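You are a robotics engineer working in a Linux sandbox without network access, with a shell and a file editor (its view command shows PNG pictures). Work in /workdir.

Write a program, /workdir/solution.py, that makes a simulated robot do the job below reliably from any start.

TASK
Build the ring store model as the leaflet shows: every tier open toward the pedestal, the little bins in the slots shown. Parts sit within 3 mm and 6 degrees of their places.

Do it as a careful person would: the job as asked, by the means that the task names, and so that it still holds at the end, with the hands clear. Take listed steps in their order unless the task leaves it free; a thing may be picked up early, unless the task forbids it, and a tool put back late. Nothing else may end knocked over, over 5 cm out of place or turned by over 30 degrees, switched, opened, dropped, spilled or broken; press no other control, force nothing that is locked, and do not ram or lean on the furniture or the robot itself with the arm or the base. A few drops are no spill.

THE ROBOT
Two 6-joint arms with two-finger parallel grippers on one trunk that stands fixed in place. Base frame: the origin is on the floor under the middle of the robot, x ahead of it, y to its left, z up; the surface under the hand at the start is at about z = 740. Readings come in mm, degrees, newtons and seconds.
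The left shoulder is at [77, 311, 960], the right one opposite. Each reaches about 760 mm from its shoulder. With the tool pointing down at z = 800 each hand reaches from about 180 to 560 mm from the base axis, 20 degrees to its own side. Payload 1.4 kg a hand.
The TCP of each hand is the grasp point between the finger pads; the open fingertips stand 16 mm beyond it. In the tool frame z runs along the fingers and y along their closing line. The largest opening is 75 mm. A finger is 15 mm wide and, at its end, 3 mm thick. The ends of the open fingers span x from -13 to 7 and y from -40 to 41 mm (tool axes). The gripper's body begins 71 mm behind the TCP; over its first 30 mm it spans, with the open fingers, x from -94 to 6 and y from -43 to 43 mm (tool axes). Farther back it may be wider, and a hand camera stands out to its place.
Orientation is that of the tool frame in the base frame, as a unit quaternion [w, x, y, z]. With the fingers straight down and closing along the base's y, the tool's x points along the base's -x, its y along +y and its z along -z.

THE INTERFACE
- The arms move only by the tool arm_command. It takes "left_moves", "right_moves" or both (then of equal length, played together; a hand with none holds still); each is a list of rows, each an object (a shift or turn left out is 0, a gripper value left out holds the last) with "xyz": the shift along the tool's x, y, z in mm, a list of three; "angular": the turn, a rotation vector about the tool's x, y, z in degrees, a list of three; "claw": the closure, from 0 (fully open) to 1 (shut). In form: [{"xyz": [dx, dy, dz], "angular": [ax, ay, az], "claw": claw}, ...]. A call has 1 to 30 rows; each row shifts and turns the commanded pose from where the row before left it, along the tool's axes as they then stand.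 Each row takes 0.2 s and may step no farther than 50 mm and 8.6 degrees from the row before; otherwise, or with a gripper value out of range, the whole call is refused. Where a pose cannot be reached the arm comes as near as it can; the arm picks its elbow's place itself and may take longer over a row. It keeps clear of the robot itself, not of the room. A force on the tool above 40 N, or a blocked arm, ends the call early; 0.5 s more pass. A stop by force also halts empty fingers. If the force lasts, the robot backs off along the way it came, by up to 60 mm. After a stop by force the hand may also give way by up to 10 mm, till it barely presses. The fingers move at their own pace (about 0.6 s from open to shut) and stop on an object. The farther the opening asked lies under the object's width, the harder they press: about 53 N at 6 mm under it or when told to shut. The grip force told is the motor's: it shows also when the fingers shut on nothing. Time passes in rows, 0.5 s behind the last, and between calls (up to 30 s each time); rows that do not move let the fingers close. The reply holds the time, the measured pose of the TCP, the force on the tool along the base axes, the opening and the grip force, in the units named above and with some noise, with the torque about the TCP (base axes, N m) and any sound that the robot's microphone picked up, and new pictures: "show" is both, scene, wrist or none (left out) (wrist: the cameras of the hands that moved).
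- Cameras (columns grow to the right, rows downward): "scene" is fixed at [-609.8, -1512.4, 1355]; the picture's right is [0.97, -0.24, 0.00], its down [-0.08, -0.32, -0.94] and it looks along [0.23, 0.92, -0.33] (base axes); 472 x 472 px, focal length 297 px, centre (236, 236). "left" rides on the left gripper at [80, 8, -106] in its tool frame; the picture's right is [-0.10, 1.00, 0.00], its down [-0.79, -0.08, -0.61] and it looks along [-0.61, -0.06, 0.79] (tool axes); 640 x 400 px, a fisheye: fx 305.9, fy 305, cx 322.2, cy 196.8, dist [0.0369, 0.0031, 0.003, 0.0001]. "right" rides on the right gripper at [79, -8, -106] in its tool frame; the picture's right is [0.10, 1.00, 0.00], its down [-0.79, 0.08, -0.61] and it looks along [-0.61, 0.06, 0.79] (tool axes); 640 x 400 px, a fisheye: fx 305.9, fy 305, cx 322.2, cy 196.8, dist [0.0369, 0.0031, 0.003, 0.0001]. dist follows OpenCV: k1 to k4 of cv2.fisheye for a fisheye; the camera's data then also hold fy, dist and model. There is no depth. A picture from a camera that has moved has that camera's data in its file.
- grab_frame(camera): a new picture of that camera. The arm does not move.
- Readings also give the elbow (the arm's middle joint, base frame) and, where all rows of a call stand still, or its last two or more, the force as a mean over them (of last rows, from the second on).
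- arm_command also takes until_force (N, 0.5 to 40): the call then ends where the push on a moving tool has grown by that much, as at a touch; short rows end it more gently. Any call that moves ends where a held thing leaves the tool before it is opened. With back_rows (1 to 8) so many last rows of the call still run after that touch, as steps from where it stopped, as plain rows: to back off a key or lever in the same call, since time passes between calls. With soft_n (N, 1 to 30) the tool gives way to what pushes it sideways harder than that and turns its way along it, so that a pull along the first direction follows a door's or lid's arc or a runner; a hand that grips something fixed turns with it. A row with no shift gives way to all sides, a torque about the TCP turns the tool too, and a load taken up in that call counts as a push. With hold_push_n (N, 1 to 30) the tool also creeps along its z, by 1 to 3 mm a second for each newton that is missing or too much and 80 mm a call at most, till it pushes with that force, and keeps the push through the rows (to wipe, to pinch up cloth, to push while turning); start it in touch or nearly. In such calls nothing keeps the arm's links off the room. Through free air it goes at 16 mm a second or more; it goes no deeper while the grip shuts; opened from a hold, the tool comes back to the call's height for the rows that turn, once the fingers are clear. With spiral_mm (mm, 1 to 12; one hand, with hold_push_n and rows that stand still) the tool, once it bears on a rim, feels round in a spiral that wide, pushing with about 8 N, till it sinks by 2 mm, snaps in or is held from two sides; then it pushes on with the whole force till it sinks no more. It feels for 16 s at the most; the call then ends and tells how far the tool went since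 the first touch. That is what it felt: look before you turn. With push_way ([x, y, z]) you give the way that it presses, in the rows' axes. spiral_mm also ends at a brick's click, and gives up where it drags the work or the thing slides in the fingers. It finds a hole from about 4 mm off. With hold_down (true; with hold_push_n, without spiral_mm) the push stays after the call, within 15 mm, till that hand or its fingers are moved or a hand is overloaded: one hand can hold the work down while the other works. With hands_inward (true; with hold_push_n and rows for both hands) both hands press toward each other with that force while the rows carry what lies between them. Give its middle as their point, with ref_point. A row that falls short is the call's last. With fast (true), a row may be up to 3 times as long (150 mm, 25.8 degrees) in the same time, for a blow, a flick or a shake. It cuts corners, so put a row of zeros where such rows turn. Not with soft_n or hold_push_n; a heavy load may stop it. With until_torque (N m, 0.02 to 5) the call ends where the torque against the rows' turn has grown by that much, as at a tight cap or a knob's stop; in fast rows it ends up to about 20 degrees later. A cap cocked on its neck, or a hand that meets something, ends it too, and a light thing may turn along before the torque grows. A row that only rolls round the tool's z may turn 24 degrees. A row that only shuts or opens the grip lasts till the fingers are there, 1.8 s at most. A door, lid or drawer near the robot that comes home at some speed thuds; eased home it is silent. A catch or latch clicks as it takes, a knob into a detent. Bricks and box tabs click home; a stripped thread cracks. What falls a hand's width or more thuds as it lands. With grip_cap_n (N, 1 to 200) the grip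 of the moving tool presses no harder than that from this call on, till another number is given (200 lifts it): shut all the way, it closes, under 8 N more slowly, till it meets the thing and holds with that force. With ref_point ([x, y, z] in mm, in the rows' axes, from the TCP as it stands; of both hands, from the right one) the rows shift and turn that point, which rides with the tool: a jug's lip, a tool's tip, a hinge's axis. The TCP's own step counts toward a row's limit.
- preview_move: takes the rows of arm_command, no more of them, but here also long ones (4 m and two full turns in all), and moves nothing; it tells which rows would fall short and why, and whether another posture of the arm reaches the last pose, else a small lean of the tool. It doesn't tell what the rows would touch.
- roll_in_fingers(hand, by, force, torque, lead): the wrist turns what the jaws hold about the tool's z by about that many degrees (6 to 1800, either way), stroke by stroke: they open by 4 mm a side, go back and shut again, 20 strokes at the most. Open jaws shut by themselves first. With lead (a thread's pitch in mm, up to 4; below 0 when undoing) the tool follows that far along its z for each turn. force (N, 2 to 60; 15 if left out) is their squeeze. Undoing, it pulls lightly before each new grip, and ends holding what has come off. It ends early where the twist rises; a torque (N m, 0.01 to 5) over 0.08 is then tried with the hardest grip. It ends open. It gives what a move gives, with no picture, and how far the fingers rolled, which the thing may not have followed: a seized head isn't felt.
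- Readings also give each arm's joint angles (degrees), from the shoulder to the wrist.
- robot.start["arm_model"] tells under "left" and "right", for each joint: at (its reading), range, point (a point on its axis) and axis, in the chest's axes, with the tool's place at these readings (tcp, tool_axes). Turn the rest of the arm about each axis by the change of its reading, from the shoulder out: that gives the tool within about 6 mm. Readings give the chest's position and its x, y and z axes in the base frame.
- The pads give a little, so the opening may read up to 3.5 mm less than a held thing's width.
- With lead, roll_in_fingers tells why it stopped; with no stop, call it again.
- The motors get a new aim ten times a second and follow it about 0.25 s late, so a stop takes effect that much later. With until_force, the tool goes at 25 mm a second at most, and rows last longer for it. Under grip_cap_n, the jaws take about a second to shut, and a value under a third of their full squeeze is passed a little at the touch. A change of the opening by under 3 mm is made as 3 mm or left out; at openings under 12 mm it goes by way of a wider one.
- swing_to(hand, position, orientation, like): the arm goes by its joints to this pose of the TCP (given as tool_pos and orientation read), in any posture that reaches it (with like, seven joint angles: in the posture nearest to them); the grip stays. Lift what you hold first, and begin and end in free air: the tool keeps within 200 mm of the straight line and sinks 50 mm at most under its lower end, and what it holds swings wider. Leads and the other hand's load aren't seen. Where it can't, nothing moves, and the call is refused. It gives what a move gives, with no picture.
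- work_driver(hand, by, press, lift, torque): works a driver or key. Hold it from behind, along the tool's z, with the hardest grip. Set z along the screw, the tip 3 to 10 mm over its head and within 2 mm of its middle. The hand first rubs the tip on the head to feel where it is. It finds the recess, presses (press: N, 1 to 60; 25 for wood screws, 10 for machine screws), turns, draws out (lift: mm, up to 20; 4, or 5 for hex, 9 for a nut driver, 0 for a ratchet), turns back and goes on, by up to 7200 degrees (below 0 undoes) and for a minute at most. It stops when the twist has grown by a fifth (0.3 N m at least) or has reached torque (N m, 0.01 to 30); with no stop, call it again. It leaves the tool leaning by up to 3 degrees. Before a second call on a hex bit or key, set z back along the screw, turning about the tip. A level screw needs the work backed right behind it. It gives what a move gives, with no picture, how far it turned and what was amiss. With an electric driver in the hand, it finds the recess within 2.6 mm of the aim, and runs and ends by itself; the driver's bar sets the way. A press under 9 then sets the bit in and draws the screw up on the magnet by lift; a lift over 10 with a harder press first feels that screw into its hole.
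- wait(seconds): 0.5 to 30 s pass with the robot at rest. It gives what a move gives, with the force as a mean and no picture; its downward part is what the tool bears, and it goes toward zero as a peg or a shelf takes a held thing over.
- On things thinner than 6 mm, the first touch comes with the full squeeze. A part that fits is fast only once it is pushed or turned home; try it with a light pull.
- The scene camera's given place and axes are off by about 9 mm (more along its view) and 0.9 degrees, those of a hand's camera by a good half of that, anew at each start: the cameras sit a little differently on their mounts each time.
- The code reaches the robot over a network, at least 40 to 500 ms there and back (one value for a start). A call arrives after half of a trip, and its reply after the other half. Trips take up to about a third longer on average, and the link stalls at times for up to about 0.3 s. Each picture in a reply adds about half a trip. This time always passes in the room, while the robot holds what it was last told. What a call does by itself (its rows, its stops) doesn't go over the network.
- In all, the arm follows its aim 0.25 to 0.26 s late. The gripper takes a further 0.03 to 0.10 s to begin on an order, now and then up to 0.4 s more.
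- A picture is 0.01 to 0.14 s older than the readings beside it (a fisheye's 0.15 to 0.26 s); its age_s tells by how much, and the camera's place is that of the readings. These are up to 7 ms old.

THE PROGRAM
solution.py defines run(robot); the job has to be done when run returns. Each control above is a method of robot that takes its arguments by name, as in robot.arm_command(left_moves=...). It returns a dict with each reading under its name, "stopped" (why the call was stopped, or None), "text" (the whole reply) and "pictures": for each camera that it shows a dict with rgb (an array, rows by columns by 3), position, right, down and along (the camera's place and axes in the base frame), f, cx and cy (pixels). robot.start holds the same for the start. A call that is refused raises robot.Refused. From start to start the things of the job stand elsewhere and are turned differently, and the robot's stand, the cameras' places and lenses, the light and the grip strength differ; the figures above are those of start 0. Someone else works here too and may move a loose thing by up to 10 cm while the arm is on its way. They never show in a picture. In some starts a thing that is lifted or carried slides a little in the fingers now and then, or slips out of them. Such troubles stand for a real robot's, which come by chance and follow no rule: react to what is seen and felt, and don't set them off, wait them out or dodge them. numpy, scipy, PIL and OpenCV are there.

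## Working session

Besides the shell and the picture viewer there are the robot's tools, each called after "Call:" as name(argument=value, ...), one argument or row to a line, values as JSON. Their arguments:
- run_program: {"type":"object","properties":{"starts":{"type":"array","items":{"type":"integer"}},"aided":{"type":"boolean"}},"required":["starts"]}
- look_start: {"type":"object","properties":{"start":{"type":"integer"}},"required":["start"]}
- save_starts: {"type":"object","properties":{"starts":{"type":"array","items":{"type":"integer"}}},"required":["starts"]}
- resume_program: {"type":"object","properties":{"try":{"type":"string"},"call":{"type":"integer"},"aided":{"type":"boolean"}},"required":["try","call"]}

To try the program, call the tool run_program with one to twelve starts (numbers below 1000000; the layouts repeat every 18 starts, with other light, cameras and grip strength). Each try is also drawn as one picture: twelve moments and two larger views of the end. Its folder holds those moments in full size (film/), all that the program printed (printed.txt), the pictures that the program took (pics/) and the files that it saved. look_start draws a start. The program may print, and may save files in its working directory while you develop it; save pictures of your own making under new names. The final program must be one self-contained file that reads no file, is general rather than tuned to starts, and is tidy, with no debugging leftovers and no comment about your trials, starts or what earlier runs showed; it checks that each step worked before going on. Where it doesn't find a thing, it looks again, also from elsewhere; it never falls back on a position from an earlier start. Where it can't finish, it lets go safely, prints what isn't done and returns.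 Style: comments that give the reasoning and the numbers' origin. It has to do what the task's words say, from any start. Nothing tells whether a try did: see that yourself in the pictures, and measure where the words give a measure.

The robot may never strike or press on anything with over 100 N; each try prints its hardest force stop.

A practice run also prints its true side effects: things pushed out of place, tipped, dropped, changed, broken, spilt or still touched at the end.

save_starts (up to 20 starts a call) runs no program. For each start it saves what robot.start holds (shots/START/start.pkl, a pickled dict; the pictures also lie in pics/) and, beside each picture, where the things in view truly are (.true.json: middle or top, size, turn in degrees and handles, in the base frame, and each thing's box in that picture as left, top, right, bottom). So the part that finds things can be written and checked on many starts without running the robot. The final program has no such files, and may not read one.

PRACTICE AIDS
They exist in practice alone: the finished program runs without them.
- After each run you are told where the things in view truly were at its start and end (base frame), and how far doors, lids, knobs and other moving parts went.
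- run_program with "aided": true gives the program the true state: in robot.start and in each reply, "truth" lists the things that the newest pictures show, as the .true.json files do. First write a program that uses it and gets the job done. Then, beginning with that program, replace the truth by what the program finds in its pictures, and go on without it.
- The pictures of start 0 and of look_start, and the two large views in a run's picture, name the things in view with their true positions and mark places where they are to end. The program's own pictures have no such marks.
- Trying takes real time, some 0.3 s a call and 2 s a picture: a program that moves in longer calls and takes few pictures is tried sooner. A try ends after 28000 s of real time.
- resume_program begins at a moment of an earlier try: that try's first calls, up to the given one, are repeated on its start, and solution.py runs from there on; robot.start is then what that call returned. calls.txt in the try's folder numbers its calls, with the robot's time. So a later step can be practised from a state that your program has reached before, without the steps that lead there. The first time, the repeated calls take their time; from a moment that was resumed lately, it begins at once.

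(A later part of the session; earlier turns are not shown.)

```bash
cd /workdir && cat src/60_task.py; cat dev/hooks.py; cat dev/dev.py; cat dev/sum.sh
```

```text
# ---------------------------------------------------------------------------
# The job
# ---------------------------------------------------------------------------

# Hand poses as arguments of polar(). Between them, the two arms' survey poses show all of the table
# that is in reach, and they vary each joint enough to tell its errors from the others'.
PARK = (-50, 300, 1000, 0, 0)
SURVEY = np.array([(-50, 300, 930, 0, 35), (0, 240, 930, 0, 0), (50, 280, 930, 0, -10), (62, 400, 930, 5, -40),
          (48, 450, 900, 5, -70), (38, 480, 940, 15, 0), (30, 440, 900, 0, 65), (15, 390, 940, 5, 20),
          (0, 500, 950, 20, 10), (-22, 420, 940, 8, 40)])
SURVEY_CHANGES = np.array([(0, 0, 0, 0, 0), (6, -30, 35, 0, -20), (-6, -15, 20, 5, 20)])      # for further rounds
TABLE_LOW, TABLE_HIGH = (170, -760), (820, 650)

# For each kind: the squeeze (N) that holds it unharmed, the height over its seat at which
# nothing guides it yet, and how far (mm) it may be off there and still slide home.
Handling = namedtuple("Handling", "squeeze clear play")
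HANDLING = {"tier": Handling(20, 9, 1.0), "bin": Handling(8, 28, 1.5), "beam": Handling(25, 9, 1.2),
            "sign": Handling(15, 9, 1.0), "pedestal": Handling(15, 12, 1.0), "figure": Handling(15, 11, 1.0)}
PRESS = 3.5     # mm commanded past a seat; the arm gives 1.3 N a mm, so this presses with about 5 N


def offset(kind, goal, pose):
    """How far a part is off a goal: the most that it stands aside (mm), its height (mm) and its turn (degrees)."""
    E = inverse(goal) @ pose
    E[:3, :3] = E[:3, :3] @ rot(2, wrap(yaw_of(E), SYMMETRY.get(kind, 360)) - yaw_of(E))[:3, :3]
    feet = SHAPES[kind].corners[SHAPES[kind].corners[:, 2] < 0.1]
    moved = apply(E, feet) - feet
    return np.linalg.norm(moved[:, :2], axis=1).max(), moved[:, 2].mean(), np.linalg.norm(to_vector(E)[3:])


class Lost(Setback):
    def __init__(self, thing, why):
        super().__init__(why)


class Builder:
    """Builds the model; `things` is all that is known to be on the table, the base first."""

    def __init__(self, robot):
        self.arms = [Arm(robot, name) for name in SIDES]
        self.things, self.steps = [], []
        self.base = self.planner = None

    def items(self, *but, move=np.eye(4)):
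        return [(thing.shape, move @ thing.pose) for thing in self.things if thing not in but]

    # --- Moving about ---

    def travel(self, arm, q, **options):
        """Takes an arm, with what it holds, to these joint readings; the other one first gets out of the way."""
        for other in self.arms:
            if other is not arm:
                self.park(other)
        return self.go(arm, q, **options)

    def go(self, arm, q, opening=None, look=False):
        balls = hand_balls(round(arm.width if opening is None else opening))
        if arm.load:
            points = apply(arm.held, arm.load.shape.points[::len(arm.load.shape.points) // 60])
            balls = np.vstack([balls, np.c_[points, np.full((len(points), 2), 3)]])
        room = Room([thing for thing in self.things if thing is not arm.load])
        return arm.follow(route(arm, q, balls, room), opening=opening, look=look)

    def park(self, arm):
        q = arm.joints_for(polar(arm.side, *PARK))
        if np.abs(arm.q - q).max() > 10:
            self.go(arm, q)

    def hover(self, arm, hand, height, **options):
        """Goes over a hand pose, as near to `height` above it as the arm reaches. Returns a picture and the height."""
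        heights = np.arange(0, height + 1, 4)
        path = arm.column(hand, heights, -1)
        if len(path) < LOW_HOVER / 4:
            raise Setback(f"the {arm.name} arm does not reach over there")
        return self.travel(arm, path[-1], look=True, **options), heights[len(path) - 1]

    # --- Looking ---

    def look_round(self, change):
        pictures = []
        for arm in self.arms:
            pictures += [arm.follow([arm.joints_for(polar(arm.side, *pose))], look=True) for pose in SURVEY + change]
            arm.follow([arm.joints_for(polar(arm.side, *PARK))])
        return pictures

    def survey(self):
        """Calibrates the arms on the base, reads the bin plan and finds the parts."""
        for arm in self.arms:
            arm.swing(arm.joints_for(polar(arm.side, *PARK)))
        pictures, sightings = [], []
        for change in SURVEY_CHANGES:
            new = self.look_round(change)
            pictures += new
            fingers = min(calibrate_eye(arm, [p for p in pictures if p.arm is arm]) for arm in self.arms)
            sightings += filter(None, map(sight_base, new))
            plan = read_bin_plan(sightings)
            if fingers > 0.5 and plan is not None and all(sum(s.picture.arm is arm for s in sightings) > 1 for arm in self.arms):
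                break
        else:
            raise Failed("the cameras do not show the base with its bin plan")
        self.base = Thing("base", on_table("base", max(sightings, key=lambda s: s.count).pose), sightings)
        self.things.append(self.base)
        calibrate(self.arms, self.things, pictures)
        self.steps = leaflet_steps(plan)
        places = sum(self.steps, [])
        y = self.base.pose[1, 3]
        self.things += find("leaflet", 1, pictures, self.things, (540, y - 120), (900, y + 120))
        # The coloured parts come first: once known, they cannot be taken for grey ones.
        needed = {kind: sum(place.kind == kind for place in places)
                  for kind in ("bin", "beam", "figure", "tier", "sign", "pedestal")}
        for kind, count in needed.items():
            self.things += find(kind, count, pictures, self.things, TABLE_LOW, TABLE_HIGH)
        calibrate(self.arms, self.things, pictures)
        self.planner = Planner(self.arms, self.things, [Thing(p.kind, self.base.pose @ p.pose) for p in places])
        for kind, count in needed.items():
            while sum(thing.kind == kind for thing in self.things) < count and self.seek(kind):
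                pass

    def seek(self, kind, near=None):
        """Looks for one more thing of a kind: round a point if one is given, then all over the table."""
        points = [(point, 2) for point in grid((300, -600), (660, 600), 170, TABLE_Z)]
        if near is not None:
            points = [(np.r_[near[:2], TABLE_Z], 4)] + sorted(points, key=lambda p: np.linalg.norm(p[0] - near))
        pictures = []
        for point, count in points:
            for arm, q in self.planner.views(point, count, self.arms):
                pictures.append(self.travel(arm, q, opening=OPEN, look=True))
                found = find(kind, 1, pictures[-6:], self.things, point[:2] - 160, point[:2] + 160)
                if found and len(found[0].sightings) > 1:
                    self.things += found
                    return True
        return False

    def sight(self, picture, thing, off):
        """Corrects a loose thing's pose from a close picture; raises Lost if it is not about where it was."""
        turns = (0, 180) if thing.kind == "tier" and off > 5 else (0,)
        sightings = [Sighting(picture, thing.kind, thing.pose @ rot(2, turn), self.items(thing), off) for turn in turns]
        best = max(sightings, key=lambda sighting: sighting.match)
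        if best.match < LOOKS[thing.kind].least:
            raise Lost(thing, f"a {thing.kind} is not where it was")
        thing.pose = upright(*best.pose[:3, 3], yaw_of(best.pose))
        if best is not sightings[0]:
            raise Setback("a tier stands the other way round")

    def sight_load(self, picture, others):
        """Corrects the held part's pose in the hand, where it may have slid. Returns how well it shows."""
        arm, hand = picture.arm, picture.hand
        kind, shape, poses = arm.load.kind, arm.load.shape, [hand @ arm.held]
        poses.append(search(picture, [(shape, poses[0])], others, hand, (6, 2, 6, 0, 9, 0), (1, 1, 1, 1, 1.5, 1))[0] @ poses[0])
        fits = [track(picture, [(shape, pose)], others, hand, (2, 1, 2, 0.7, 2, 0.7), (3, 2, 2)) for pose in poses]
        poses = [fit.move @ pose for fit, pose in zip(fits, poses)]
        matches = [match(picture, kind, pose, others) for pose in poses]
        slid = int(matches[1] > 1.05 * matches[0])
        arm.held = inverse(hand) @ poses[slid]
        return matches[slid]

    def sight_site(self, picture, goal, others):
        """How the model as built so far lies in this picture, as a move from where it is thought to be."""
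        built = [thing.item for thing in self.things if thing.place or thing is self.base]
        move = search(picture, built, others, goal, (6, 6, 4, 0, 0, 0), (1.2, 1.2, 2, 1, 1, 1))[0]
        built = [(shape, move @ pose) for shape, pose in built]
        fit = track(picture, built, others, move @ goal, (3, 3, 3, 0.5, 0.5, 0.5), (4, 3, 2))
        if fit.score < 0.55:
            raise Setback("the model does not show where it was")
        return fit.move @ move

    # --- Picking and placing ---

    def pick(self, arm, thing, grasp):
        picture, rise = self.hover(arm, thing.pose @ grasp.pick, HOVER, opening=grasp.entry)
        self.sight(picture, thing, 8)
        for attempt in range(3):
            picture = arm.line_up(thing.pose @ grasp.pick, 12 if attempt else rise, 2)
            self.sight(picture, thing, 4)
            if np.linalg.norm((inverse(thing.pose @ grasp.pick) @ picture.hand)[:3, 3]) < 4:
                break
        else:
            raise Setback(f"the fingers do not get round the {thing.kind}")
        arm.grip(grasp.width + 12 if grasp.entry < grasp.width else 0, grip_cap_n=HANDLING[thing.kind].squeeze)
        # Closing fingers centre the part between them, and turn it into line.
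        arm.load, arm.held = thing, inverse(picture.hand) @ thing.pose @ grasp.pick @ inverse(grasp.hand)
        arm.held[1, 3] = inverse(grasp.hand)[1, 3]
        self.check_grip(arm, grasp)
        arm.lift(25)
        self.check_grip(arm, grasp)

    def check_grip(self, arm, grasp):
        # A bin's walls meet the tapered fingers at an opening that depends on how deep and aslant they stand.
        if abs(arm.width - grasp.width) > (7 if grasp.entry < grasp.width else 4.2):
            thing = arm.load
            self.release(arm, grasp)
            raise Lost(thing, f"the {thing.kind} is not in the fingers")

    def release(self, arm, grasp):
        """Lets go, and looks at the part from above."""
        arm.load.pose, arm.load = arm.hand @ arm.held, None
        arm.grip(grasp.entry)
        return arm.lift(45, look=True)

    def set_down(self, arm, grasp, spot):
        thing = arm.load
        picture, rise = self.hover(arm, spot @ inverse(arm.held), 40)
        self.check_grip(arm, grasp)
        self.sight_load(picture, self.items(thing))
        arm.run_in(raised(spot, -PRESS) @ inverse(arm.held), rise)
        picture = self.release(arm, grasp)
        thing.pose = on_table(thing.kind, thing.pose)
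        self.sight(picture, thing, 5)

    def seat(self, arm, grasp, goal):
        """Sets the held part onto its pegs. Each picture shows both it and the model, so the arm's errors cancel."""
        thing, handling, site = arm.load, HANDLING[arm.load.kind], np.eye(4)

        def measure(picture):
            nonlocal site
            self.check_grip(arm, grasp)
            if self.sight_load(picture, self.items(thing, move=site)) < 0.8 * LOOKS[thing.kind].least:
                raise Setback(f"the {thing.kind} has slid too far in the fingers")
            site = self.sight_site(picture, goal, [(thing.shape, picture.hand @ arm.held)])
            return offset(thing.kind, site @ goal, picture.hand @ arm.held)

        picture, rise = self.hover(arm, goal @ inverse(arm.held), handling.clear + 28)
        measure(picture)
        for attempt in range(8):
            over = raised(site @ goal, handling.clear) @ inverse(arm.held)
            picture = arm.line_up(over, 12 if attempt else max(rise - handling.clear, 12), handling.play)
            aside, height, turn = measure(picture)
            if aside > handling.play * (1.5 + attempt / 4):
                continue
            path = arm.column(picture.hand, np.linspace(0, -height - PRESS, 6)[1:])
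            aside, height, turn = measure(arm.follow(path, 3, look=True))
            if height < 2.2 and aside < 1.7 + attempt / 8:
                return
            arm.lift(handling.clear)
        raise Setback(f"the {thing.kind} does not go home")

    def sits(self, picture, thing, goal):
        """Whether a part that has been let go sits in its place; if it does not, its pose is corrected."""
        site = self.sight_site(picture, goal, [thing.item])
        sighting = Sighting(picture, thing.kind, site @ goal, self.items(thing, move=site), 5)
        if sighting.match < LOOKS[thing.kind].least:
            raise Lost(thing, f"the {thing.kind} is not where it was put")
        aside, height, turn = offset(thing.kind, site @ goal, sighting.pose)
        # The task allows 3 mm and 6 degrees; the rest is left for the measurement's own error.
        good = aside < 2.3 and height < 2.5 and turn < 4
        thing.pose = goal if good else inverse(site) @ sighting.pose
        return good

    def carry(self, move):
        arm, thing, grasp = move.arm, move.thing, move.grasp
        for _ in range(3):
            self.pick(arm, thing, grasp)
            if move.place is None:
                return self.set_down(arm, grasp, move.goal)
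            self.seat(arm, grasp, move.goal)
            if self.sits(self.release(arm, grasp), thing, move.goal):
                thing.place = move.place
                return
        raise Failed(f"the {move.place} does not stay in its place")

    def attempt(self, move):
        """Carries out a move. After a setback the hand is empty again and all is where it is thought to be."""
        arm, thing = move.arm, move.thing
        try:
            return self.carry(move)
        except Setback as setback:
            print(f"Trying again: {setback}.")
            lost = isinstance(setback, Lost)
        thing.failed.append((arm, move.grasp))
        if arm.load:
            try:
                self.check_grip(arm, move.grasp)
                arm.lift(HOVER)
                self.set_down(arm, move.grasp, self.planner.refuge(move))
            except Lost:
                lost = True
        arm.lift(HOVER / 2)
        if lost:
            self.things.remove(thing)
            if not self.seek(thing.kind, thing.pose[:3, 3]):
                raise Failed(f"a {thing.kind} is nowhere to be found upright on the table")

    def missing(self, places):
        return [place for place in places if not any(thing.place == place.name for thing in self.things)]

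    def build(self):
        for _ in range(6):
            if move := self.planner.rescue():
                self.attempt(move)
            else:
                break
        for step in filter(None, self.steps):
            kind = step[0].kind
            for _ in range(10 * len(step)):
                places = self.missing(step)
                loose = [thing for thing in self.things if thing.loose and thing.kind == kind]
                if not places or not loose and not self.seek(kind):
                    break
                if loose:
                    move = self.planner.next_move(loose, {place.name: self.base.pose @ place.pose for place in places})
                    if move.cost == np.inf:
                        raise Failed(f"neither hand can take a {kind} and set it in")
                    self.attempt(move)
            if self.missing(step):
                raise Failed(f"a {kind} could not be set in")
        for arm in self.arms:
            self.park(arm)
# dev wrapper: logging, overlays, state saving
exec(open('/workdir/dev/dev.py').read())
LOG=open('log.txt','w'); IMS=[]; CALLS=[0]; T0=time.time()
def log(*a): print(*a,file=LOG,flush=True)
class Counting:
    def __init__(s,r): s.r=r; s.start=r.start; s.Refused=r.Refused
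    def __getattr__(s,n):
        f=getattr(s.r,n)
        def g(**k):
            CALLS[0]+=1; r=f(**k); x=[l for l in r['text'].split('\n') if not l.startswith(('left_','right_','chest','t:','left j','right j','stops so far'))]
            if x: log('    call',CALLS[0],x)
            return r
        return g
def gname(arm,g):
    H=g.hand; return f"{arm.name[0].upper()}w{g.width}y{wrap(yaw_of(H@rot(1,180))):.0f}p{np.arcsin(-H[2,0])/RAD:.0f}{'' if np.allclose(H,g.pick) else 'S'}"
def wrapm(cls,name,after=None,before=None):
    f=getattr(cls,name)
    def g(s,*a,**k):
        b=before(s,*a,**k) if before else None
        r=f(s,*a,**k)
        if after: after(s,r,b,*a,**k)
        return r
    setattr(cls,name,g)
def state(b):
    return dict(call=CALLS[0],steps=b.steps and [[tuple(p) for p in s] for s in b.steps],things=[(t.kind,t.pose,t.place,[]) for t in b.things],table=b.planner.table,
        arms=[{k:getattr(a,k) for k in('errors','eye','lag','way','aim')} for a in b.arms])
def restore(b,S):
    CALLS[0]=S['call']; b.steps=[[Place(*p) for p in s] for s in S['steps']]
    for k,T,p,f in S['things']: t=Thing(k,T); t.place,t.failed=p,f; b.things.append(t)
    b.base=b.things[0]; b.planner=Planner(b.arms,b.things,[Thing(p.kind,b.base.pose@p.pose) for s in b.steps for p in s]); b.planner.table=S['table']
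    for a,d in zip(b.arms,S['arms']): a.__dict__.update(d)
NM=[0]
def flush():
    if IMS: os.makedirs('m',exist_ok=True); mosaic(IMS[-16:],4,f'm/{NM[0]:03d}.jpg'); IMS.clear()
def pre_carry(b,m):
    flush(); NM[0]=CALLS[0]; os.makedirs('st',exist_ok=True); pickle.dump(state(b),open(f'st/{CALLS[0]}.pkl','wb'))
    log(f"== call {CALLS[0]} real {time.time()-T0:.0f} {m.thing.kind} {to_vector(m.thing.pose)[[0,1,5]].round()} {gname(m.arm,m.grasp)} cost {m.cost:.1f} -> {m.place or to_vector(m.goal)[[0,1,5]].round()}")
wrapm(Builder,'carry',before=pre_carry)
def shot(p,groups,text,crop='1.7'): IMS.append(label(draw(p,groups,crop,380),f'{CALLS[0]} {text}'))
REC=[]
def rec(b,p,tag,**k): REC.append(dict(tag=tag,call=p.call,h=p.arm.name,pose=p.pose,eye=p.arm.eye,w=p.arm.width,things=[(t.kind,t.pose,t.place) for t in b.things],**k))
_pi=Picture.__init__
def pinit(p,arm): _pi(p,arm); p.call=CALLS[0]
Picture.__init__=pinit
_sight=Builder.sight
def sight(b,p,t,off):
    old=t.pose; rec(b,p,'sight',i=b.things.index(t),off=off)
    try: _sight(b,p,t,off)
    finally:
        m=match(p,t.kind,t.pose,b.items(t)); log(f'  sight {m:.2f} moved',to_vector(inverse(old)@t.pose)[[0,1,2,5]].round(1)); shot(p,[([t.item],b.items(t))],f'sight {m:.2f}','1.7' if m>.25 else '4')
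Builder.sight=sight
LAST={}
def post_load(b,r,old,p,others): LAST['load']=(r,to_vector(p.arm.held@inverse(old))); rec(b,p,'load',i=b.things.index(p.arm.load),old=old,held=p.arm.held)
wrapm(Builder,'sight_load',post_load,lambda b,p,o:p.arm.held)
_track=track
def track(*a,**k): LAST['fit']=_track(*a,**k); return LAST['fit']
def post_site(b,site,_,p,goal,others):
    score=LAST['fit'].score; built=[(t.shape,site@t.pose) for t in b.things if t.place or t is b.base]; a=p.arm; rec(b,p,'site',goal=goal,site=site); LAST['site']=site,score
    if a.load:
        rel=to_vector(inverse(site@goal)@others[0][1]).round(1); log(f"  {CALLS[0]} rel {rel} site {to_vector(inverse(goal)@site@goal)[:3].round(1)} {score:.2f} load {LAST['load'][0]:.2f} {LAST['load'][1][[0,2,4]].round(1)} f {a.force.round()}")
        shot(p,[(others,built),(built,others)],f'{rel[:3]}')
wrapm(Builder,'sight_site',post_site)
_offset=offset
def offset(k,g,T): LAST['off']=_offset(k,g,T),to_vector(inverse(g)@T); return LAST['off'][0]
def post_sits(b,r,_,p,t,goal):
    log('  sits',r,np.array(LAST['off'][0]).round(1),LAST['off'][1][[0,1,2,5]].round(1),f"site {LAST['site'][1]:.2f}"); shot(p,[([t.item],[(Shape([box(-900,900,-900,900,-900,900)],spacing=900),t.pose)])],f'done {r}','2.2')
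wrapm(Builder,'sits',post_sits)
_print=print
def print(*a,**k):
    _print(*a,**k)
    if 'file' not in k: _print('!!',*a,file=LOG,flush=True)
wrapm(Arm,'grip',lambda a,r,_,o,**k:log('  grip',o,a.width,a.reply[a.name+'_finger_force']))
def dev_run(robot,resume=None,then=None):
    b=Builder(Counting(robot))
    try:
        if resume: restore(b,pickle.load(open(resume,'rb')))
        else:
            b.survey(); log('survey',round(time.time()-T0),[(t.kind,round(t.match,2)) for t in b.things])
        (then or Builder.build)(b)
    except Exception as e:
        import traceback; log(traceback.format_exc()); print('EXC',repr(e))
    pickle.dump(REC,open('rec.pkl','wb')); flush(); print('calls',CALLS[0],'real',round(time.time()-T0),'missing',[p.name for s in b.steps for p in b.missing(s)][:3])
import os; os.environ["OMP_NUM_THREADS"]=os.environ["OPENBLAS_NUM_THREADS"]="1"
import glob,pickle,json,sys,os,time
for _f in sorted(glob.glob('/workdir/src/[1-9]*.py')): exec(compile(open(_f).read(),_f,'exec'))
exec(open('/workdir/dev/draw.py').read())
class Fake:
    def __init__(s,r): s.start=r
def truth(s):
    th={}
    for f in glob.glob(f'/workdir/shots/{s%18}/pics/*.true.json'):
        for t in json.load(open(f))['things']: th[(t['name'],tuple(t['centre']))]=t
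    out=[]
    for t in th.values():
        k=t['name'].split()[1]; T=upright(*t['centre'][:2],TABLE_Z+(PLATE if k=='base' else 0),t['yaw'])
        out.append((k,T@shift(0,5.5,0) if k=='tier' else T))
    return out
def loadsurvey(d):
    L=pickle.load(open(d+'/survey.pkl','rb')); st=pickle.load(open('/workdir/shots/0/start.pkl','rb')); arms={h:Arm(Fake(st),h) for h in SIDES}
    def pic(e):
        a=arms[e['h']]; a.q=e['q']; a.aim=e['q']+e['lag']; a.width=e['w']; a.reply={'pictures':{e['h']:e['pic']}}; return Picture(a)
    P=[pic(e) for e in L[2:]]
    for a in arms.values(): a.eyescore=calibrate_eye(a,[p for p in P if p.arm is a])
    return arms,P
SURV={int(d.split('start')[1]):d for d in sorted(glob.glob('/workdir/runs/*')) if os.path.exists(d+'/survey.pkl')}
def calibrated(s):
    arms,P=loadsurvey(SURV[s]); arms=list(arms.values()); S=[x for x in map(sight_base,P) if x]
    base=Thing('base',on_table('base',max(S,key=lambda x:x.count).pose),S); m=calibrate(arms,[base],P); return arms,P,base,m
cv2.setNumThreads(1)
#!/bin/bash
# compact view of a run's log: $1 dir, $2 from call
awk -v c=${2:-0} -v e=${3:-99999} '/^== call/{on=($3>=c&&$3<=e)} on' /workdir/runs/$1/log.txt | sed 's/  */ /g; s/\[ /[/g; s/ \]/]/g' | cut -c1-170
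```

```bash
cd /workdir && dev/sum.sh 023_start0 0 | head -230; tail -30 runs/023_start0/printed.txt
```

```text
== call 24 real 52 tier [310. 251. -40.] Lw58y90p20 cost 0.1 -> tier 1 of the left tower
 sight 0.64 moved [-1.7 -1.4 1.5 -0.1]
 sight 0.62 moved [-0.6 -1. 0.4 -0.3]
 grip 0 57.1 16.1
 32 rel [-2.8 -3.4 37.4 -0.3 0.2 -0.7] site [-1.2 -0.3 -1.7] 0.78 load 0.67 [-0. -1.4 -0.2] f [-9. 5. -1.]
 38 rel [0.6 2.7 5.9 0.5 -0. 0.5] site [-0.6 -1.3 -0.3] 0.79 load 0.67 [0. -0. -0.] f [-0. 1. 2.]
 42 rel [0.8 0.3 9.2 -0. -0.5 0.2] site [-1. -1.1 -0.5] 0.78 load 0.67 [0. -0. -0.] f [1. 0. 3.]
 43 rel [0.3 0.4 0.7 0.3 -0.2 0.2] site [-0.9 -1.4 -0.2] 0.80 load 0.65 [-0.1 -0.1 -0.1] f [-3. 1. 4.]
 grip 74 73.9 0.0
 sits True [0.8 0.4 0.5] [0.1 0.5 0.4 0.3] site 0.79
== call 45 real 77 tier [307. 123. -20.] Rw58y90p30 cost 0.2 -> tier 1 of the right tower
 sight 0.57 moved [-2.7 -1.1 0.6 -0.2]
 sight 0.63 moved [0.6 -1.2 0.3 0.2]
 grip 0 56.8 15.2
 53 rel [3.6 -0.2 34.1 -0.4 0.1 -1.] site [-2.1 -0.6 -0.4] 0.76 load 0.63 [0.7 -0.7 -0.2] f [-9. -7. 0.]
 56 rel [-1.8 2.8 7.8 0.2 0.5 -0.4] site [-0.9 -3.1 -0.8] 0.80 load 0.64 [-0. 0.1 -0.] f [2. -1. 2.]
 60 rel [-1. -0.4 7.8 0.1 0.1 0.2] site [-0.8 -2.9 -0.5] 0.79 load 0.63 [0. -0. 0.1] f [1. 0. 2.]
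 61 rel [-0.4 0.6 3.6 0.5 -0.2 0.1] site [0.6 -3.7 -1.5] 0.80 load 0.62 [-0. 0.1 -0.1] f [-0. -1. 5.]
 65 rel [1. -1.1 9.7 -0.2 -0.3 0.3] site [-1.1 -3. -0.9] 0.79 load 0.62 [0. -0.1 0.2] f [-0. -1. 2.]
 66 rel [-0.2 0.4 0.5 0.3 -0.1 0.2] site [-0.5 -3.6 -0.9] 0.80 load 0.61 [-0.1 0. -0.] f [0. -1. 4.]
 grip 74 73.6 0.0
 sits True [0.5 0.4 0.3] [-0.1 0.4 0.4 -0.] site 0.78
== call 68 real 105 tier [493. 377. -55.] Lw58y90p30 cost 0.3 -> tier 1 of the middle tower
 sight 0.61 moved [-1.9 -3.7 0.3 -0.]
 sight 0.59 moved [0.1 -1.1 0.6 -0.]
 grip 0 57.4 16.0
 77 rel [4.1 -3.6 33.9 -0.2 0.4 -1.] site [1.7 -0.8 0.6] 0.75 load 0.62 [-0.1 -0.2 -0.3] f [-0. 0. 2.]
 80 rel [3.1 0.9 10. 0.2 -0.2 -0.2] site [-0.6 -2.3 -0.3] 0.75 load 0.65 [0. 0. 0.] f [-1. -0. 2.]
 85 rel [-0.2 0.4 9.1 0.2 -0. 0.5] site [-1.2 -2.1 -0.7] 0.75 load 0.66 [0. -0. -0.1] f [-3. 2. 2.]
 86 rel [0.8 0.5 3.7 -0.1 -0. 0.5] site [-0.9 -2.7 -0.6] 0.75 load 0.65 [-0. -0.1 0.3] f [-2. 2. 4.]
 92 rel [0.9 -0.3 8.9 -0.1 0.1 -0.] site [-0.8 -2.1 -0.2] 0.76 load 0.67 [0. -0.1 0.3] f [-1. 0. 2.]
 93 rel [1.4 1.2 4.3 -0. 0.1 0.1] site [-1.3 -2.2 0.1] 0.75 load 0.67 [-0. -0.1 0.2] f [1. -0. 5.]
 98 rel [0.4 0.2 7.7 0. -0. -0.2] site [-1. -2.1 -0.2] 0.75 load 0.69 [0. -0. 0.2] f [2. -0. 2.]
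 99 rel [0.9 0.8 3.6 0. -0.1 -0.1] site [-1.6 -2.4 0.1] 0.75 load 0.66 [-0. -0.1 0.1] f [1. -0. 4.]
 104 rel [-0.6 -0.5 10.1 0. 0.1 0.2] site [-1.2 -2.4 0.] 0.76 load 0.67 [0. 0. 0.] f [0. 1. 2.]
 105 rel [0.1 0.2 0.1 0.3 -0.1 0.2] site [-1.1 -2.8 -0.1] 0.76 load 0.61 [-0.1 -0.1 -0.] f [3. -2. 4.]
 grip 74 74.2 0.0
 sits True [0.5 0.1 0.5] [0.2 0.3 0.1 0.2] site 0.74
== call 107 real 149 bin [418. -169. 83.] Rw16y-90p25 cost 0.5 -> bin 1 of the right tower
 sight 0.82 moved [1. 2.3 0.1 0.1]
 sight 0.66 moved [-0.6 0.7 0.4 0.2]
 grip 28 15.2 0.0
 116 rel [-0.8 -1.7 56.1 -0.8 0.3 0.2] site [1.9 1.9 -0.4] 0.76 load 0.72 [-0.3 0.4 -0.6] f [1. 0. 3.]
 121 rel [2. -1.5 29.6 0.3 -0.1 0.5] site [1.4 2.1 -0.3] 0.74 load 0.71 [0.4 -0. 0.3] f [0. -1. 3.]
 123 rel [2.1 -1. 30.3 -0.2 0.1 0.1] site [0.5 2.8 -0.5] 0.74 load 0.72 [0.1 0. -0.2] f [-0. 0. 3.]
 124 rel [2.3 -0.8 1.2 -0.8 0.4 0.1] site [-0.1 3.1 -0.8] 0.75 load 0.67 [0.4 -0.5 -0.3] f [1. 1. 6.]
 127 rel [1. -0.2 26.2 -0.1 0.2 0.4] site [1.3 2.3 -0.4] 0.74 load 0.74 [-0.2 0.7 0.2] f [1. -2. 2.]
 128 rel [2.3 -0.4 1.1 -0.6 -0.1 0.1] site [0.6 2.9 -1.1] 0.74 load 0.68 [0.3 -0.5 -0.2] f [1. -1. 4.]
 131 rel [-0. -0. 27.3 -0.2 0.2 0.1] site [1. 2.5 -0.5] 0.75 load 0.72 [-0.1 0.5 0.1] f [-1. -1. 3.]
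 132 rel [1.4 -0.4 1.1 -0.7 0.2 0.] site [0.3 3.1 -0.8] 0.74 load 0.68 [0.3 -0.3 -0.2] f [1. 1. 6.]
 grip 1.0 0.0 39.8
 sits True [2.1 0.8 0.3] [1.9 -0.6 0.8 -0.3] site 0.73
== call 134 real 183 bin [359. -409. 95.] Rw16y-90p40 cost 0.7 -> bin 1 of the left tower
 sight 0.79 moved [0.7 3.5 0.7 -0.6]
 sight 0.49 moved [-4.4 3.8 -0.4 -0.7]
 sight 0.39 moved [0. 0. 0. -0.]
!! Trying again: a bin is not where it was.
== call 150 real 199 bin [353. -415. 93.] Rw16y-90p40 cost 0.8 -> bin 1 of the left tower
 sight 0.81 moved [0.5 4. 1.1 -0.]
 sight -0.13 moved [0. -0. 0. 0.]
!! Trying again: a bin is not where it was.
== call 157 real 209 bin [309. -123. 67.] Lw16y-90p15 cost 0.9 -> bin 1 of the left tower
 sight 0.81 moved [-0.4 2.6 0.2 0.]
 sight 0.74 moved [1.8 -0.6 1.1 -0.4]
 grip 28 17.2 0.1
 166 rel [5.1 -4.6 51.6 -0.7 -0.9 0.7] site [-1.5 -1.1 0.3] 0.75 load 0.80 [-0.2 0.2 -0.7] f [-2. 0. 1.]
 169 rel [-2.8 -1.5 28.5 -0.2 -0.4 -0.2] site [-0.3 -0.9 1.] 0.75 load 0.78 [0.1 -0. -0.] f [0. 0. 3.]
 171 rel [-0.2 -0.9 27.9 -0.1 -0.1 0.2] site [0.3 -0.9 0.9] 0.75 load 0.79 [0.1 -0. -0.] f [1. 1. 2.]
 172 rel [-1. -1.3 0.7 -0.3 0.4 0.2] site [0.7 0.2 0.8] 0.76 load 0.74 [-0.2 0.4 -0.2] f [2. 0. 4.]
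 grip 1.0 0.0 4.6
 sits True [1.5 0.9 1.] [-0.8 -0.8 0.9 0.7] site 0.75
== call 174 real 230 tier [316. 469. 47.] Lw58y90p20 cost 0.4 -> tier 2 of the left tower
 sight 0.56 moved [-2. 0.5 1.1 -0.1]
 sight 0.63 moved [-0.7 -0.5 0. -0.2]
 grip 0 57.1 15.9
 181 rel [0. -7.4 36.6 0.4 0. -1.] site [2. 1. 0.2] 0.72 load 0.62 [0.5 -0.6 -0.6] f [-8. 3. -1.]
 183 rel [1.7 1.2 10.3 0.4 -0.2 0.2] site [0.8 -0.2 0.2] 0.73 load 0.65 [0. 0. -0.] f [-0. 1. 2.]
 186 rel [0.2 -0.1 8.3 0.4 0.1 -0.3] site [0.4 0.6 0.4] 0.72 load 0.66 [0. 0. -0.1] f [1. 1. 1.]
 187 rel [0.4 0.5 0.6 0.3 0.2 -0.4] site [0.4 -0.1 1.1] 0.73 load 0.65 [-0. -0. 0.] f [2. -1. 5.]
 grip 74 73.9 0.1
 sits True [0.2 0.2 0.6] [0. 0.2 0.2 -0.1] site 0.75
== call 189 real 253 tier [440. 496. 161.] Lw58y-90p10 cost 1.5 -> [440. 470. -150.]
 sight 0.60 moved [-0.9 1.8 0.9 0.]
 sight 0.59 moved [2.7 -0.6 0.1 0.1]
 sight 0.62 moved [-0. 0.2 -0.3 -0.]
 grip 0 56.8 15.7
 grip 74 73.9 0.0
 sight 0.57 moved [0.8 0.7 -0.2 -0.]
== call 200 real 264 tier [439. 470. -150.] Lw58y90p35 cost 0.4 -> tier 2 of the right tower
 sight 0.54 moved [-0.5 -3.1 0.1 0.1]
 sight 0.58 moved [-0. -0.4 0.9 -0.2]
 grip 0 56.8 15.5
 208 rel [9.3 -2.3 31.3 0. -0.1 -0.6] site [0.6 -1.4 -0.3] 0.66 load 0.63 [0.1 -0.3 -0.5] f [-5. 3. 1.]
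 212 rel [1.3 1.5 9.8 0.3 0.1 0.] site [0.4 -2.5 -0.6] 0.65 load 0.62 [0. -0.1 -0.1] f [-0. 1. 3.]
 217 rel [1.2 0.6 8.6 0.1 -0.1 -0.1] site [0.5 -2.3 -0.2] 0.65 load 0.62 [-0. 0. 0.] f [1. 0. 3.]
 218 rel [1.2 2. 4.6 -0.2 0. 0.1] site [0.8 -3. 0.3] 0.66 load 0.62 [-0. 0.1 0.3] f [2. 0. 6.]
 223 rel [0.2 -0. 8.8 -0. 0.1 -0.3] site [0.3 -3.1 -0.9] 0.67 load 0.61 [-0.1 -0. 0.2] f [-3. 4. 1.]
 224 rel [2. 6.6 5.2 1.3 -0.1 -0.3] site [0.8 -2.4 -0.1] 0.67 load 0.62 [0. -0. 0.1] f [1. 0. 4.]
 232 rel [-0.5 2.2 11. 0.7 0.1 0.] site [3.3 -3.2 -0.4] 0.65 load 0.62 [-0. -0. -0.] f [1. 0. 2.]
 235 rel [0.9 -0.6 9.7 0. -0.2 -0.3] site [1.6 -1.2 -1.4] 0.62 load 0.62 [-0. 0.1 0.] f [0. 0. 2.]
 236 rel [-0.2 3. 5.2 -0.6 -0.1 0.5] site [3.3 -3.6 -0.2] 0.65 load 0.61 [-0.1 -0.4 1.3] f [2. -1. 7.]
 241 rel [0.1 -1.3 6.2 -0.4 0. -0.] site [2.4 -3.6 -0.4] 0.66 load 0.61 [-0. -0.1 0.4] f [-3. 2. 2.]
 242 rel [0.4 1.1 0.5 -0.1 -0. -0.] site [2.5 -3.2 0.4] 0.69 load 0.59 [-0. 0. 0.] f [-1. 1. 4.]
 grip 74 73.6 0.0
 sits True [2.3 1.2 0.5] [1.2 -1.8 1.2 -0.3] site 0.67
== call 244 real 315 tier [346. 350. 63.] Lw58y-90p10 cost 1.6 -> [350. 350. -165.]
 sight 0.55 moved [-3.7 2.1 1. -0.2]
 sight 0.54 moved [-0.2 -0. 0.3 -0.3]
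 grip 0 57.1 16.3
 grip 74 73.9 0.0
 sight 0.51 moved [-0.1 -0.2 0.4 -0.]
== call 256 real 327 tier [350. 351. -165.] Lw58y90p30 cost 0.6 -> tier 2 of the middle tower
 sight 0.53 moved [0.6 -1.9 -0. -0.1]
 sight 0.55 moved [-0.2 -1.4 0.6 0.3]
 grip 0 56.8 15.3
 265 rel [4.6 0.5 55.3 2. -1.4 0.5] site [3. -2.5 -0.9] 0.75 load 0.60 [-1.3 -1.1 -0.8] f [3. -3. 2.]
 269 rel [2. -1. 8.4 -0.1 -0.4 -0.1] site [1.7 -2.1 0.3] 0.72 load 0.63 [0. -0. -0.] f [0. -1. 3.]
 273 rel [0. 1.6 7.9 0.4 -0.1 0.2] site [2.6 -2.7 0.1] 0.72 load 0.63 [0. -0. -0.] f [-0. 1. 2.]
 274 rel [1.1 4.2 5. 0.3 -0.2 0.5] site [1.4 -2.4 0.4] 0.71 load 0.63 [-0.1 -0.2 0.9] f [2. -1. 5.]
 280 rel [-1.7 2.5 9.4 0.6 -0. -0.1] site [2.7 -3.6 -0.4] 0.72 load 0.62 [-0. -0. 0.] f [1. -1. 2.]
 286 rel [2. -0.5 8. 0.3 0.2 -0.2] site [1.8 -2.6 0.3] 0.71 load 0.63 [-0. 0.1 0.] f [0. 0. 3.]
 287 rel [4.5 3.1 5.3 1. -0.2 -0.2] site [1.7 -2.6 1.1] 0.71 load 0.61 [-0. -0.1 0.] f [1. -1. 5.]
 295 rel [1.5 0.2 10.1 0.2 0. -0.2] site [1.8 -2.9 0.1] 0.71 load 0.60 [-0. -0. 0.1] f [1. 0. 3.]
 296 rel [3.5 3.5 5.1 0.6 -0.3 -0.1] site [1.6 -2.8 0.9] 0.72 load 0.62 [-0.1 -0. 0.3] f [0. -0. 5.]
 301 rel [-0. 1.4 10.1 0.2 0.1 0.2] site [1.7 -2.6 0.4] 0.72 load 0.62 [0. -0.1 0.2] f [0. 0. 2.]
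 302 rel [2.2 5.6 4.9 0.3 -0.3 0.3] site [1.8 -2.8 0.9] 0.71 load 0.61 [-0.2 -0.1 0.9] f [2. -1. 6.]
 307 rel [0.4 -1.4 6.3 -0.3 0.2 0.3] site [1.5 -2.7 0.3] 0.71 load 0.63 [0. -0.1 0.2] f [-2. 3. 1.]
 308 rel [0.3 0.5 0.2 0. 0.3 0.5] site [1.2 -3. 0.6] 0.71 load 0.63 [-0. 0. 0.] f [1. 1. 4.]
 grip 74 73.6 0.0
 sits True [0.5 -0.1 0.4] [0.2 0.2 -0.1 0.3] site 0.72
== call 310 real 397 bin [349. -420. 91.] Rw16y-90p30 cost 0.7 -> bin 2 of the right tower
 sight 0.82 moved [-1.2 2.9 0.5 -0.2]
 sight 0.66 moved [-4.5 -0.7 -0.4 -0.5]
 sight 0.65 moved [0.2 1. 0.2 -0.2]
 grip 28 14.2 0.0
 326 rel [2.1 1.9 53.3 -0.2 0.6 0.3] site [3.2 1.6 1.7] 0.71 load 0.77 [-1.6 0.6 -0.4] f [8. 7. 2.]
 331 rel [2.9 -0.5 31.3 -0.1 -0.2 0.2] site [1.4 2.5 -0.4] 0.70 load 0.71 [0.7 -0.3 -0.2] f [-1. -2. 3.]
 333 rel [0.7 -0.6 28.3 -0.1 -0.2 0.] site [1.3 2.2 -0.5] 0.70 load 0.76 [0.1 -0.1 -0.] f [-1. -0. 2.]
 334 rel [1.1 -0.1 1. -0.5 0.2 0.1] site [0.9 2.8 -0.8] 0.70 load 0.77 [0.5 -0.3 0.1] f [2. 1. 5.]
 grip 1.0 0.0 0.1
 sits True [0.8 0.9 0.3] [0.7 0.2 0.9 -0.3] site 0.71
== call 336 real 434 bin [612. -280. 45.] Rw16y-90p35 cost 1.6 -> bin 2 of the middle tower
 sight 0.81 moved [1.5 2.4 1.4 -0.3]
 sight 0.73 moved [-0.4 2.1 -2.1 0.6]
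 sight 0.70 moved [-0.6 -0.1 0.3 -0.5]
 grip 28 11.9 0.1
 344 rel [6.1 8. 50.2 0.8 0.9 0.7] site [1.1 -1.4 3.6] 0.69 load 0.78 [0.9 1.1 -0.2] f [10. 10. 0.]
 346 rel [-0.6 -3. 31.5 -0.5 0.5 -0.3] site [2.2 2. 0.2] 0.68 load 0.67 [0. 0.4 -0.1] f [2. -0. 2.]
 348 rel [0.6 -0.2 27.7 -0.2 -0.1 0.2] site [1.9 1.8 0.1] 0.67 load 0.71 [0.3 0.1 -0.1] f [1. -0. 2.]
 349 rel [1.9 -0.9 0.4 -0.5 -0.4 0.] site [1.7 3.2 -0.2] 0.66 load 0.67 [0.5 -0. 0.1] f [1. 0. 4.]
 353 rel [1. -0.5 28.2 -0.3 -0.1 0.1] site [2.3 2.1 0.] 0.67 load 0.71 [0.1 0.8 -0.] f [-0. -1. 2.]
 354 rel [1.9 -0.3 0.4 -0.3 -0.3 0.2] site [1.6 3. -0.5] 0.65 load 0.68 [0.7 -0.5 0.2] f [1. -1. 4.]
 359 rel [0.1 -0. 24.4 -0.3 0.1 0.1] site [2.3 1.5 0.4] 0.66 load 0.72 [-0.4 1.1 -0.6] f [1. -0. 2.]
 360 rel [0.6 0. 0.3 -0.6 -0.3 0.] site [1.9 2.1 0.1] 0.65 load 0.68 [0.6 -0.5 0.1] f [-1. -3. 4.]
 grip 1.0 0.0 3.7
 sits True [0.9 0.4 1.3] [0.2 0.3 0.4 -1.2] site 0.68
== call 362 real 472 tier [394. 236. 76.] Lw44y0p20 cost 0.8 -> tier 3 of the left tower
 sight 0.48 moved [-1.3 1.1 0.7 -0.3]
 sight 0.53 moved [-0.1 1. 0.2 0.]
 grip 0 43.6 15.4
 371 rel [0.6 0.4 48.6 1.2 -0.6 1.1] site [-0.1 0.3 0.5] 0.71 load 0.49 [-0.9 -1.2 -0.1] f [4. -1. 3.]
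 375 rel [1.1 1.5 10.1 0.1 -0.4 0.1] site [-1.3 -0.2 -0.6] 0.72 load 0.46 [-0.2 0.2 -0.] f [0. 0. 2.]
 379 rel [0.1 0.4 7.5 -0.3 -0. 0.2] site [-1.1 -0.6 -0.3] 0.71 load 0.46 [0.2 -0.2 0.1] f [2. 1. 2.]
 380 rel [1. 0.5 -0.4 -0.1 -0.2 0.2] site [-1.4 -0.6 0.3] 0.70 load 0.46 [-0.3 0.3 -0.] f [-2. 3. 5.]
 grip 60 59.7 0.1
 sits True [1.4 -0.7 0.5] [1.2 0.4 -0.7 0.3] site 0.71
== call 382 real 500 tier [496. 241. 154.] Lw58y-90p10 cost 1.6 -> [440. 230. 180.]
 sight 0.59 moved [-1.1 1.2 -0.1 -0.4]
 sight 0.62 moved [3. -0.3 0. -0.]
 sight 0.65 moved [0.2 -0.2 -0.1 0.2]
 grip 0 57.1 15.8
 grip 74 73.9 0.1
 sight 0.53 moved [0.2 -0.8 -0.7 -0.1]
== call 394 real 512 tier [440. 231. -180.] Lw58y90p40 cost 0.5 -> tier 3 of the right tower
 sight 0.62 moved [0.7 -2.3 -0.8 -0.1]
 sight 0.53 moved [-0.2 -0.7 1.2 -0.1]
 grip 0 56.8 16.0
!! Trying again: the tier has slid too far in the fingers.
 grip 74 74.2 0.0
 sight 0.60 moved [0.7 -1.8 -0.3 -0.4]
== call 411 real 534 tier [451. 227. -151.] Rw44y-180p45 cost 1.5 -> tier 3 of the right tower
 sight 0.42 moved [-1.9 2.8 1.9 0.1]
 sight 0.46 moved [3.1 -0.3 -1.4 -0.1]
 sight 0.47 moved [-0.4 -0.3 0.9 -0.2]
 grip 0 43.6 15.4
 423 rel [1.5 -1.6 28.2 -0.2 -1. -0.6] site [0.5 1.7 -0.1] 0.67 load 0.47 [-0.6 0.6 -0.] f [0. 1. 1.]
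 427 rel [-1.2 3.9 9.5 0.4 0.3 -0.9] site [1.1 -1.6 -0.9] 0.68 load 0.46 [0.2 -0.2 -0.2] f [-0. -2. 2.]
 430 rel [-1.1 -0.2 8.6 -0.1 0.2 -0.1] site [0.8 -1.1 -0.6] 0.68 load 0.47 [0.1 -0.1 -0.1] f [-1. -0. 2.]
 431 rel [-1.7 0.7 3.1 0.2 0.2 -0.5] site [1.2 -1.8 -1.6] 0.66 load 0.43 [-0.1 -0. 0.3] f [0. -2. 5.]
 437 rel [-0.1 0.2 6.7 -0.3 -0.3 0.1] site [1.3 -1.1 -0.7] 0.68 load 0.44 [0.1 -0.1 -0.1] f [-1. -2. 2.]
 438 rel [-2.4 0.4 -0.1 0.1 -0.2 -0.1] site [1. -1.3 -1.3] 0.65 load 0.45 [-0.9 1. 0.2] f [0. -1. 4.]
 442 rel [-0.4 0.8 8.7 -0.2 0.3 0.2] site [1.7 -1.7 -0.8] 0.68 load 0.46 [0.8 -0.9 -0.3] f [-0. -0. 2.]
 443 rel [-2.1 0.3 0.2 0.1 0.2 0.] site [1.5 -1.4 -1.7] 0.66 load 0.43 [-0.6 0.7 0.2] f [-0. -2. 4.]
 446 rel [0.5 0.3 7.9 -0.2 0.2 0.4] site [2. -1.4 -0.7] 0.69 load 0.46 [0.7 -0.8 -0.3] f [1. -1. 2.]
 447 rel [-2. 0.2 0.2 0.2 0.2 0.3] site [1.6 -1.4 -1.3] 0.67 load 0.44 [-0.8 0.9 0.3] f [-0. -1. 3.]
 grip 60 59.7 0.1
 sits True [1.9 -0.6 0.7] [-1.4 -0.5 -0.6 0.7] site 0.67
== call 449 real 588 tier [702. 374. 112.] Lw58y-90p45 cost 3.1 -> [500. 380. 15.]
 sight 0.53 moved [-2.3 2.2 -2.1 -0.2]
 sight 0.54 moved [2.2 1.3 1.9 0.]
 grip 0 57.4 16.1
 grip 74 74.2 0.0
 sight 0.51 moved [-1.4 -1.8 -1.7 -0.3]
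== call 460 real 602 tier [499. 380. 15.] Lw58y90p35 cost 0.7 -> tier 3 of the middle tower
 sight 0.54 moved [2.2 -4.9 1.2 0.5]
 sight 0.58 moved [0.1 -0. 0.2 -0.3]
 grip 0 56.8 15.7
 468 rel [2.1 -2.1 39.7 3.9 -0.4 -0.6] site [2.4 -1.2 0.2] 0.72 load 0.60 [1. 0.8 -4.] f [7. -3. 2.]
 475 rel [1.4 1.9 7.4 1.3 -0.3 0.8] site [1.8 -1.5 -0.2] 0.70 load 0.63 [0.2 -0.1 -0.6] f [9. -4. 0.]
 480 rel [-0.8 -1.5 8.4 -0.1 0. 0.1] site [2.9 -0.7 -0.5] 0.71 load 0.64 [0. 0. 0.] f [2. -1. -2.]
 482 rel [0.8 1.1 9.3 0.4 -0.2 0.1] site [2.7 -1.5 -1.4] 0.71 load 0.63 [0. -0. -0.] f [8. -5. -1.]
 483 rel [3.5 5.3 8.2 1.4 -0.7 0.1] site [2.9 -1.4 -0.1] 0.70 load 0.64 [0. -0. 0.] f [7. -3. 2.]
 487 rel [0.3 0.3 10.1 0.3 -0.1 0.3] site [3. -0.8 -0.6] 0.70 load 0.64 [-0. 0.1 -0.] f [6. -3. -1.]
 488 rel [3.4 4.9 7.7 1.3 -0.7 0.3] site [2.6 -1.5 -0.4] 0.69 load 0.64 [0. -0. 0.] f [7. -4. 0.]
 491 rel [-0.6 -0.8 7.7 0.1 0.2 -0.] site [3.1 -1.1 -0.8] 0.69 load 0.64 [-0. 0. 0.] f [4. -2. -2.]
 492 rel [2.8 4.3 8.2 1.3 -0.4 0.2] site [2.8 -2.1 -0.6] 0.70 load 0.64 [0. -0. -0.] f [9. -5. 1.]
 497 rel [-0.8 -0.8 9.1 0.1 0. 0.3] site [3. -1.5 -0.7] 0.70 load 0.64 [-0. 0. -0.1] f [7. -5. -0.]
 498 rel [3. 5. 9.5 1.4 -0.7 0.4] site [2.3 -2.3 -1.5] 0.69 load 0.64 [-0. -0. 0.] f [8. -4. 1.]
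 503 rel [0.7 -0.5 8.4 0. -0.3 -0.3] site [2.5 -1.5 -1.] 0.70 load 0.64 [-0. 0.1 0.] f [8. -4. -1.]
 504 rel [4. 4.7 8.5 1.2 -1.1 -0.3] site [2.7 -1.4 0.3] 0.70 load 0.65 [0. -0.1 -0.] f [6. -4. 1.]
 508 rel [0.4 -0.3 11.3 0.1 -0.3 -0.2] site [2.5 -0.2 -0.3] 0.70 load 0.64 [-0. 0. -0.] f [2. -1. -2.]
 509 rel [4.1 6.9 8.9 1.8 -1.2 0.3] site [2.1 -1.2 -0.8] 0.69 load 0.64 [0. -0. 0.] f [8. -4. 1.]
!! Trying again: the tier does not go home.
Traceback (most recent call last):
 File "<string>", line 79, in dev_run
 File "/workdir/src/60_task.py", line 305, in build
 self.attempt(move)
 ~~~~~~~~~~~~^^^^^^
 File "/workdir/src/60_task.py", line 276, in attempt
 self.set_down(arm, move.grasp, self.planner.refuge(move))
Trying again: a bin is not where it was.
Trying again: a bin is not where it was.
Trying again: the tier has slid too far in the fingers.
Trying again: the tier does not go home.
EXC Setback('no free way for the left arm')
calls 511 real 675 missing ['tier 3 of the middle tower', 'bin 3 of the left tower', 'bin 3 of the middle tower']
```

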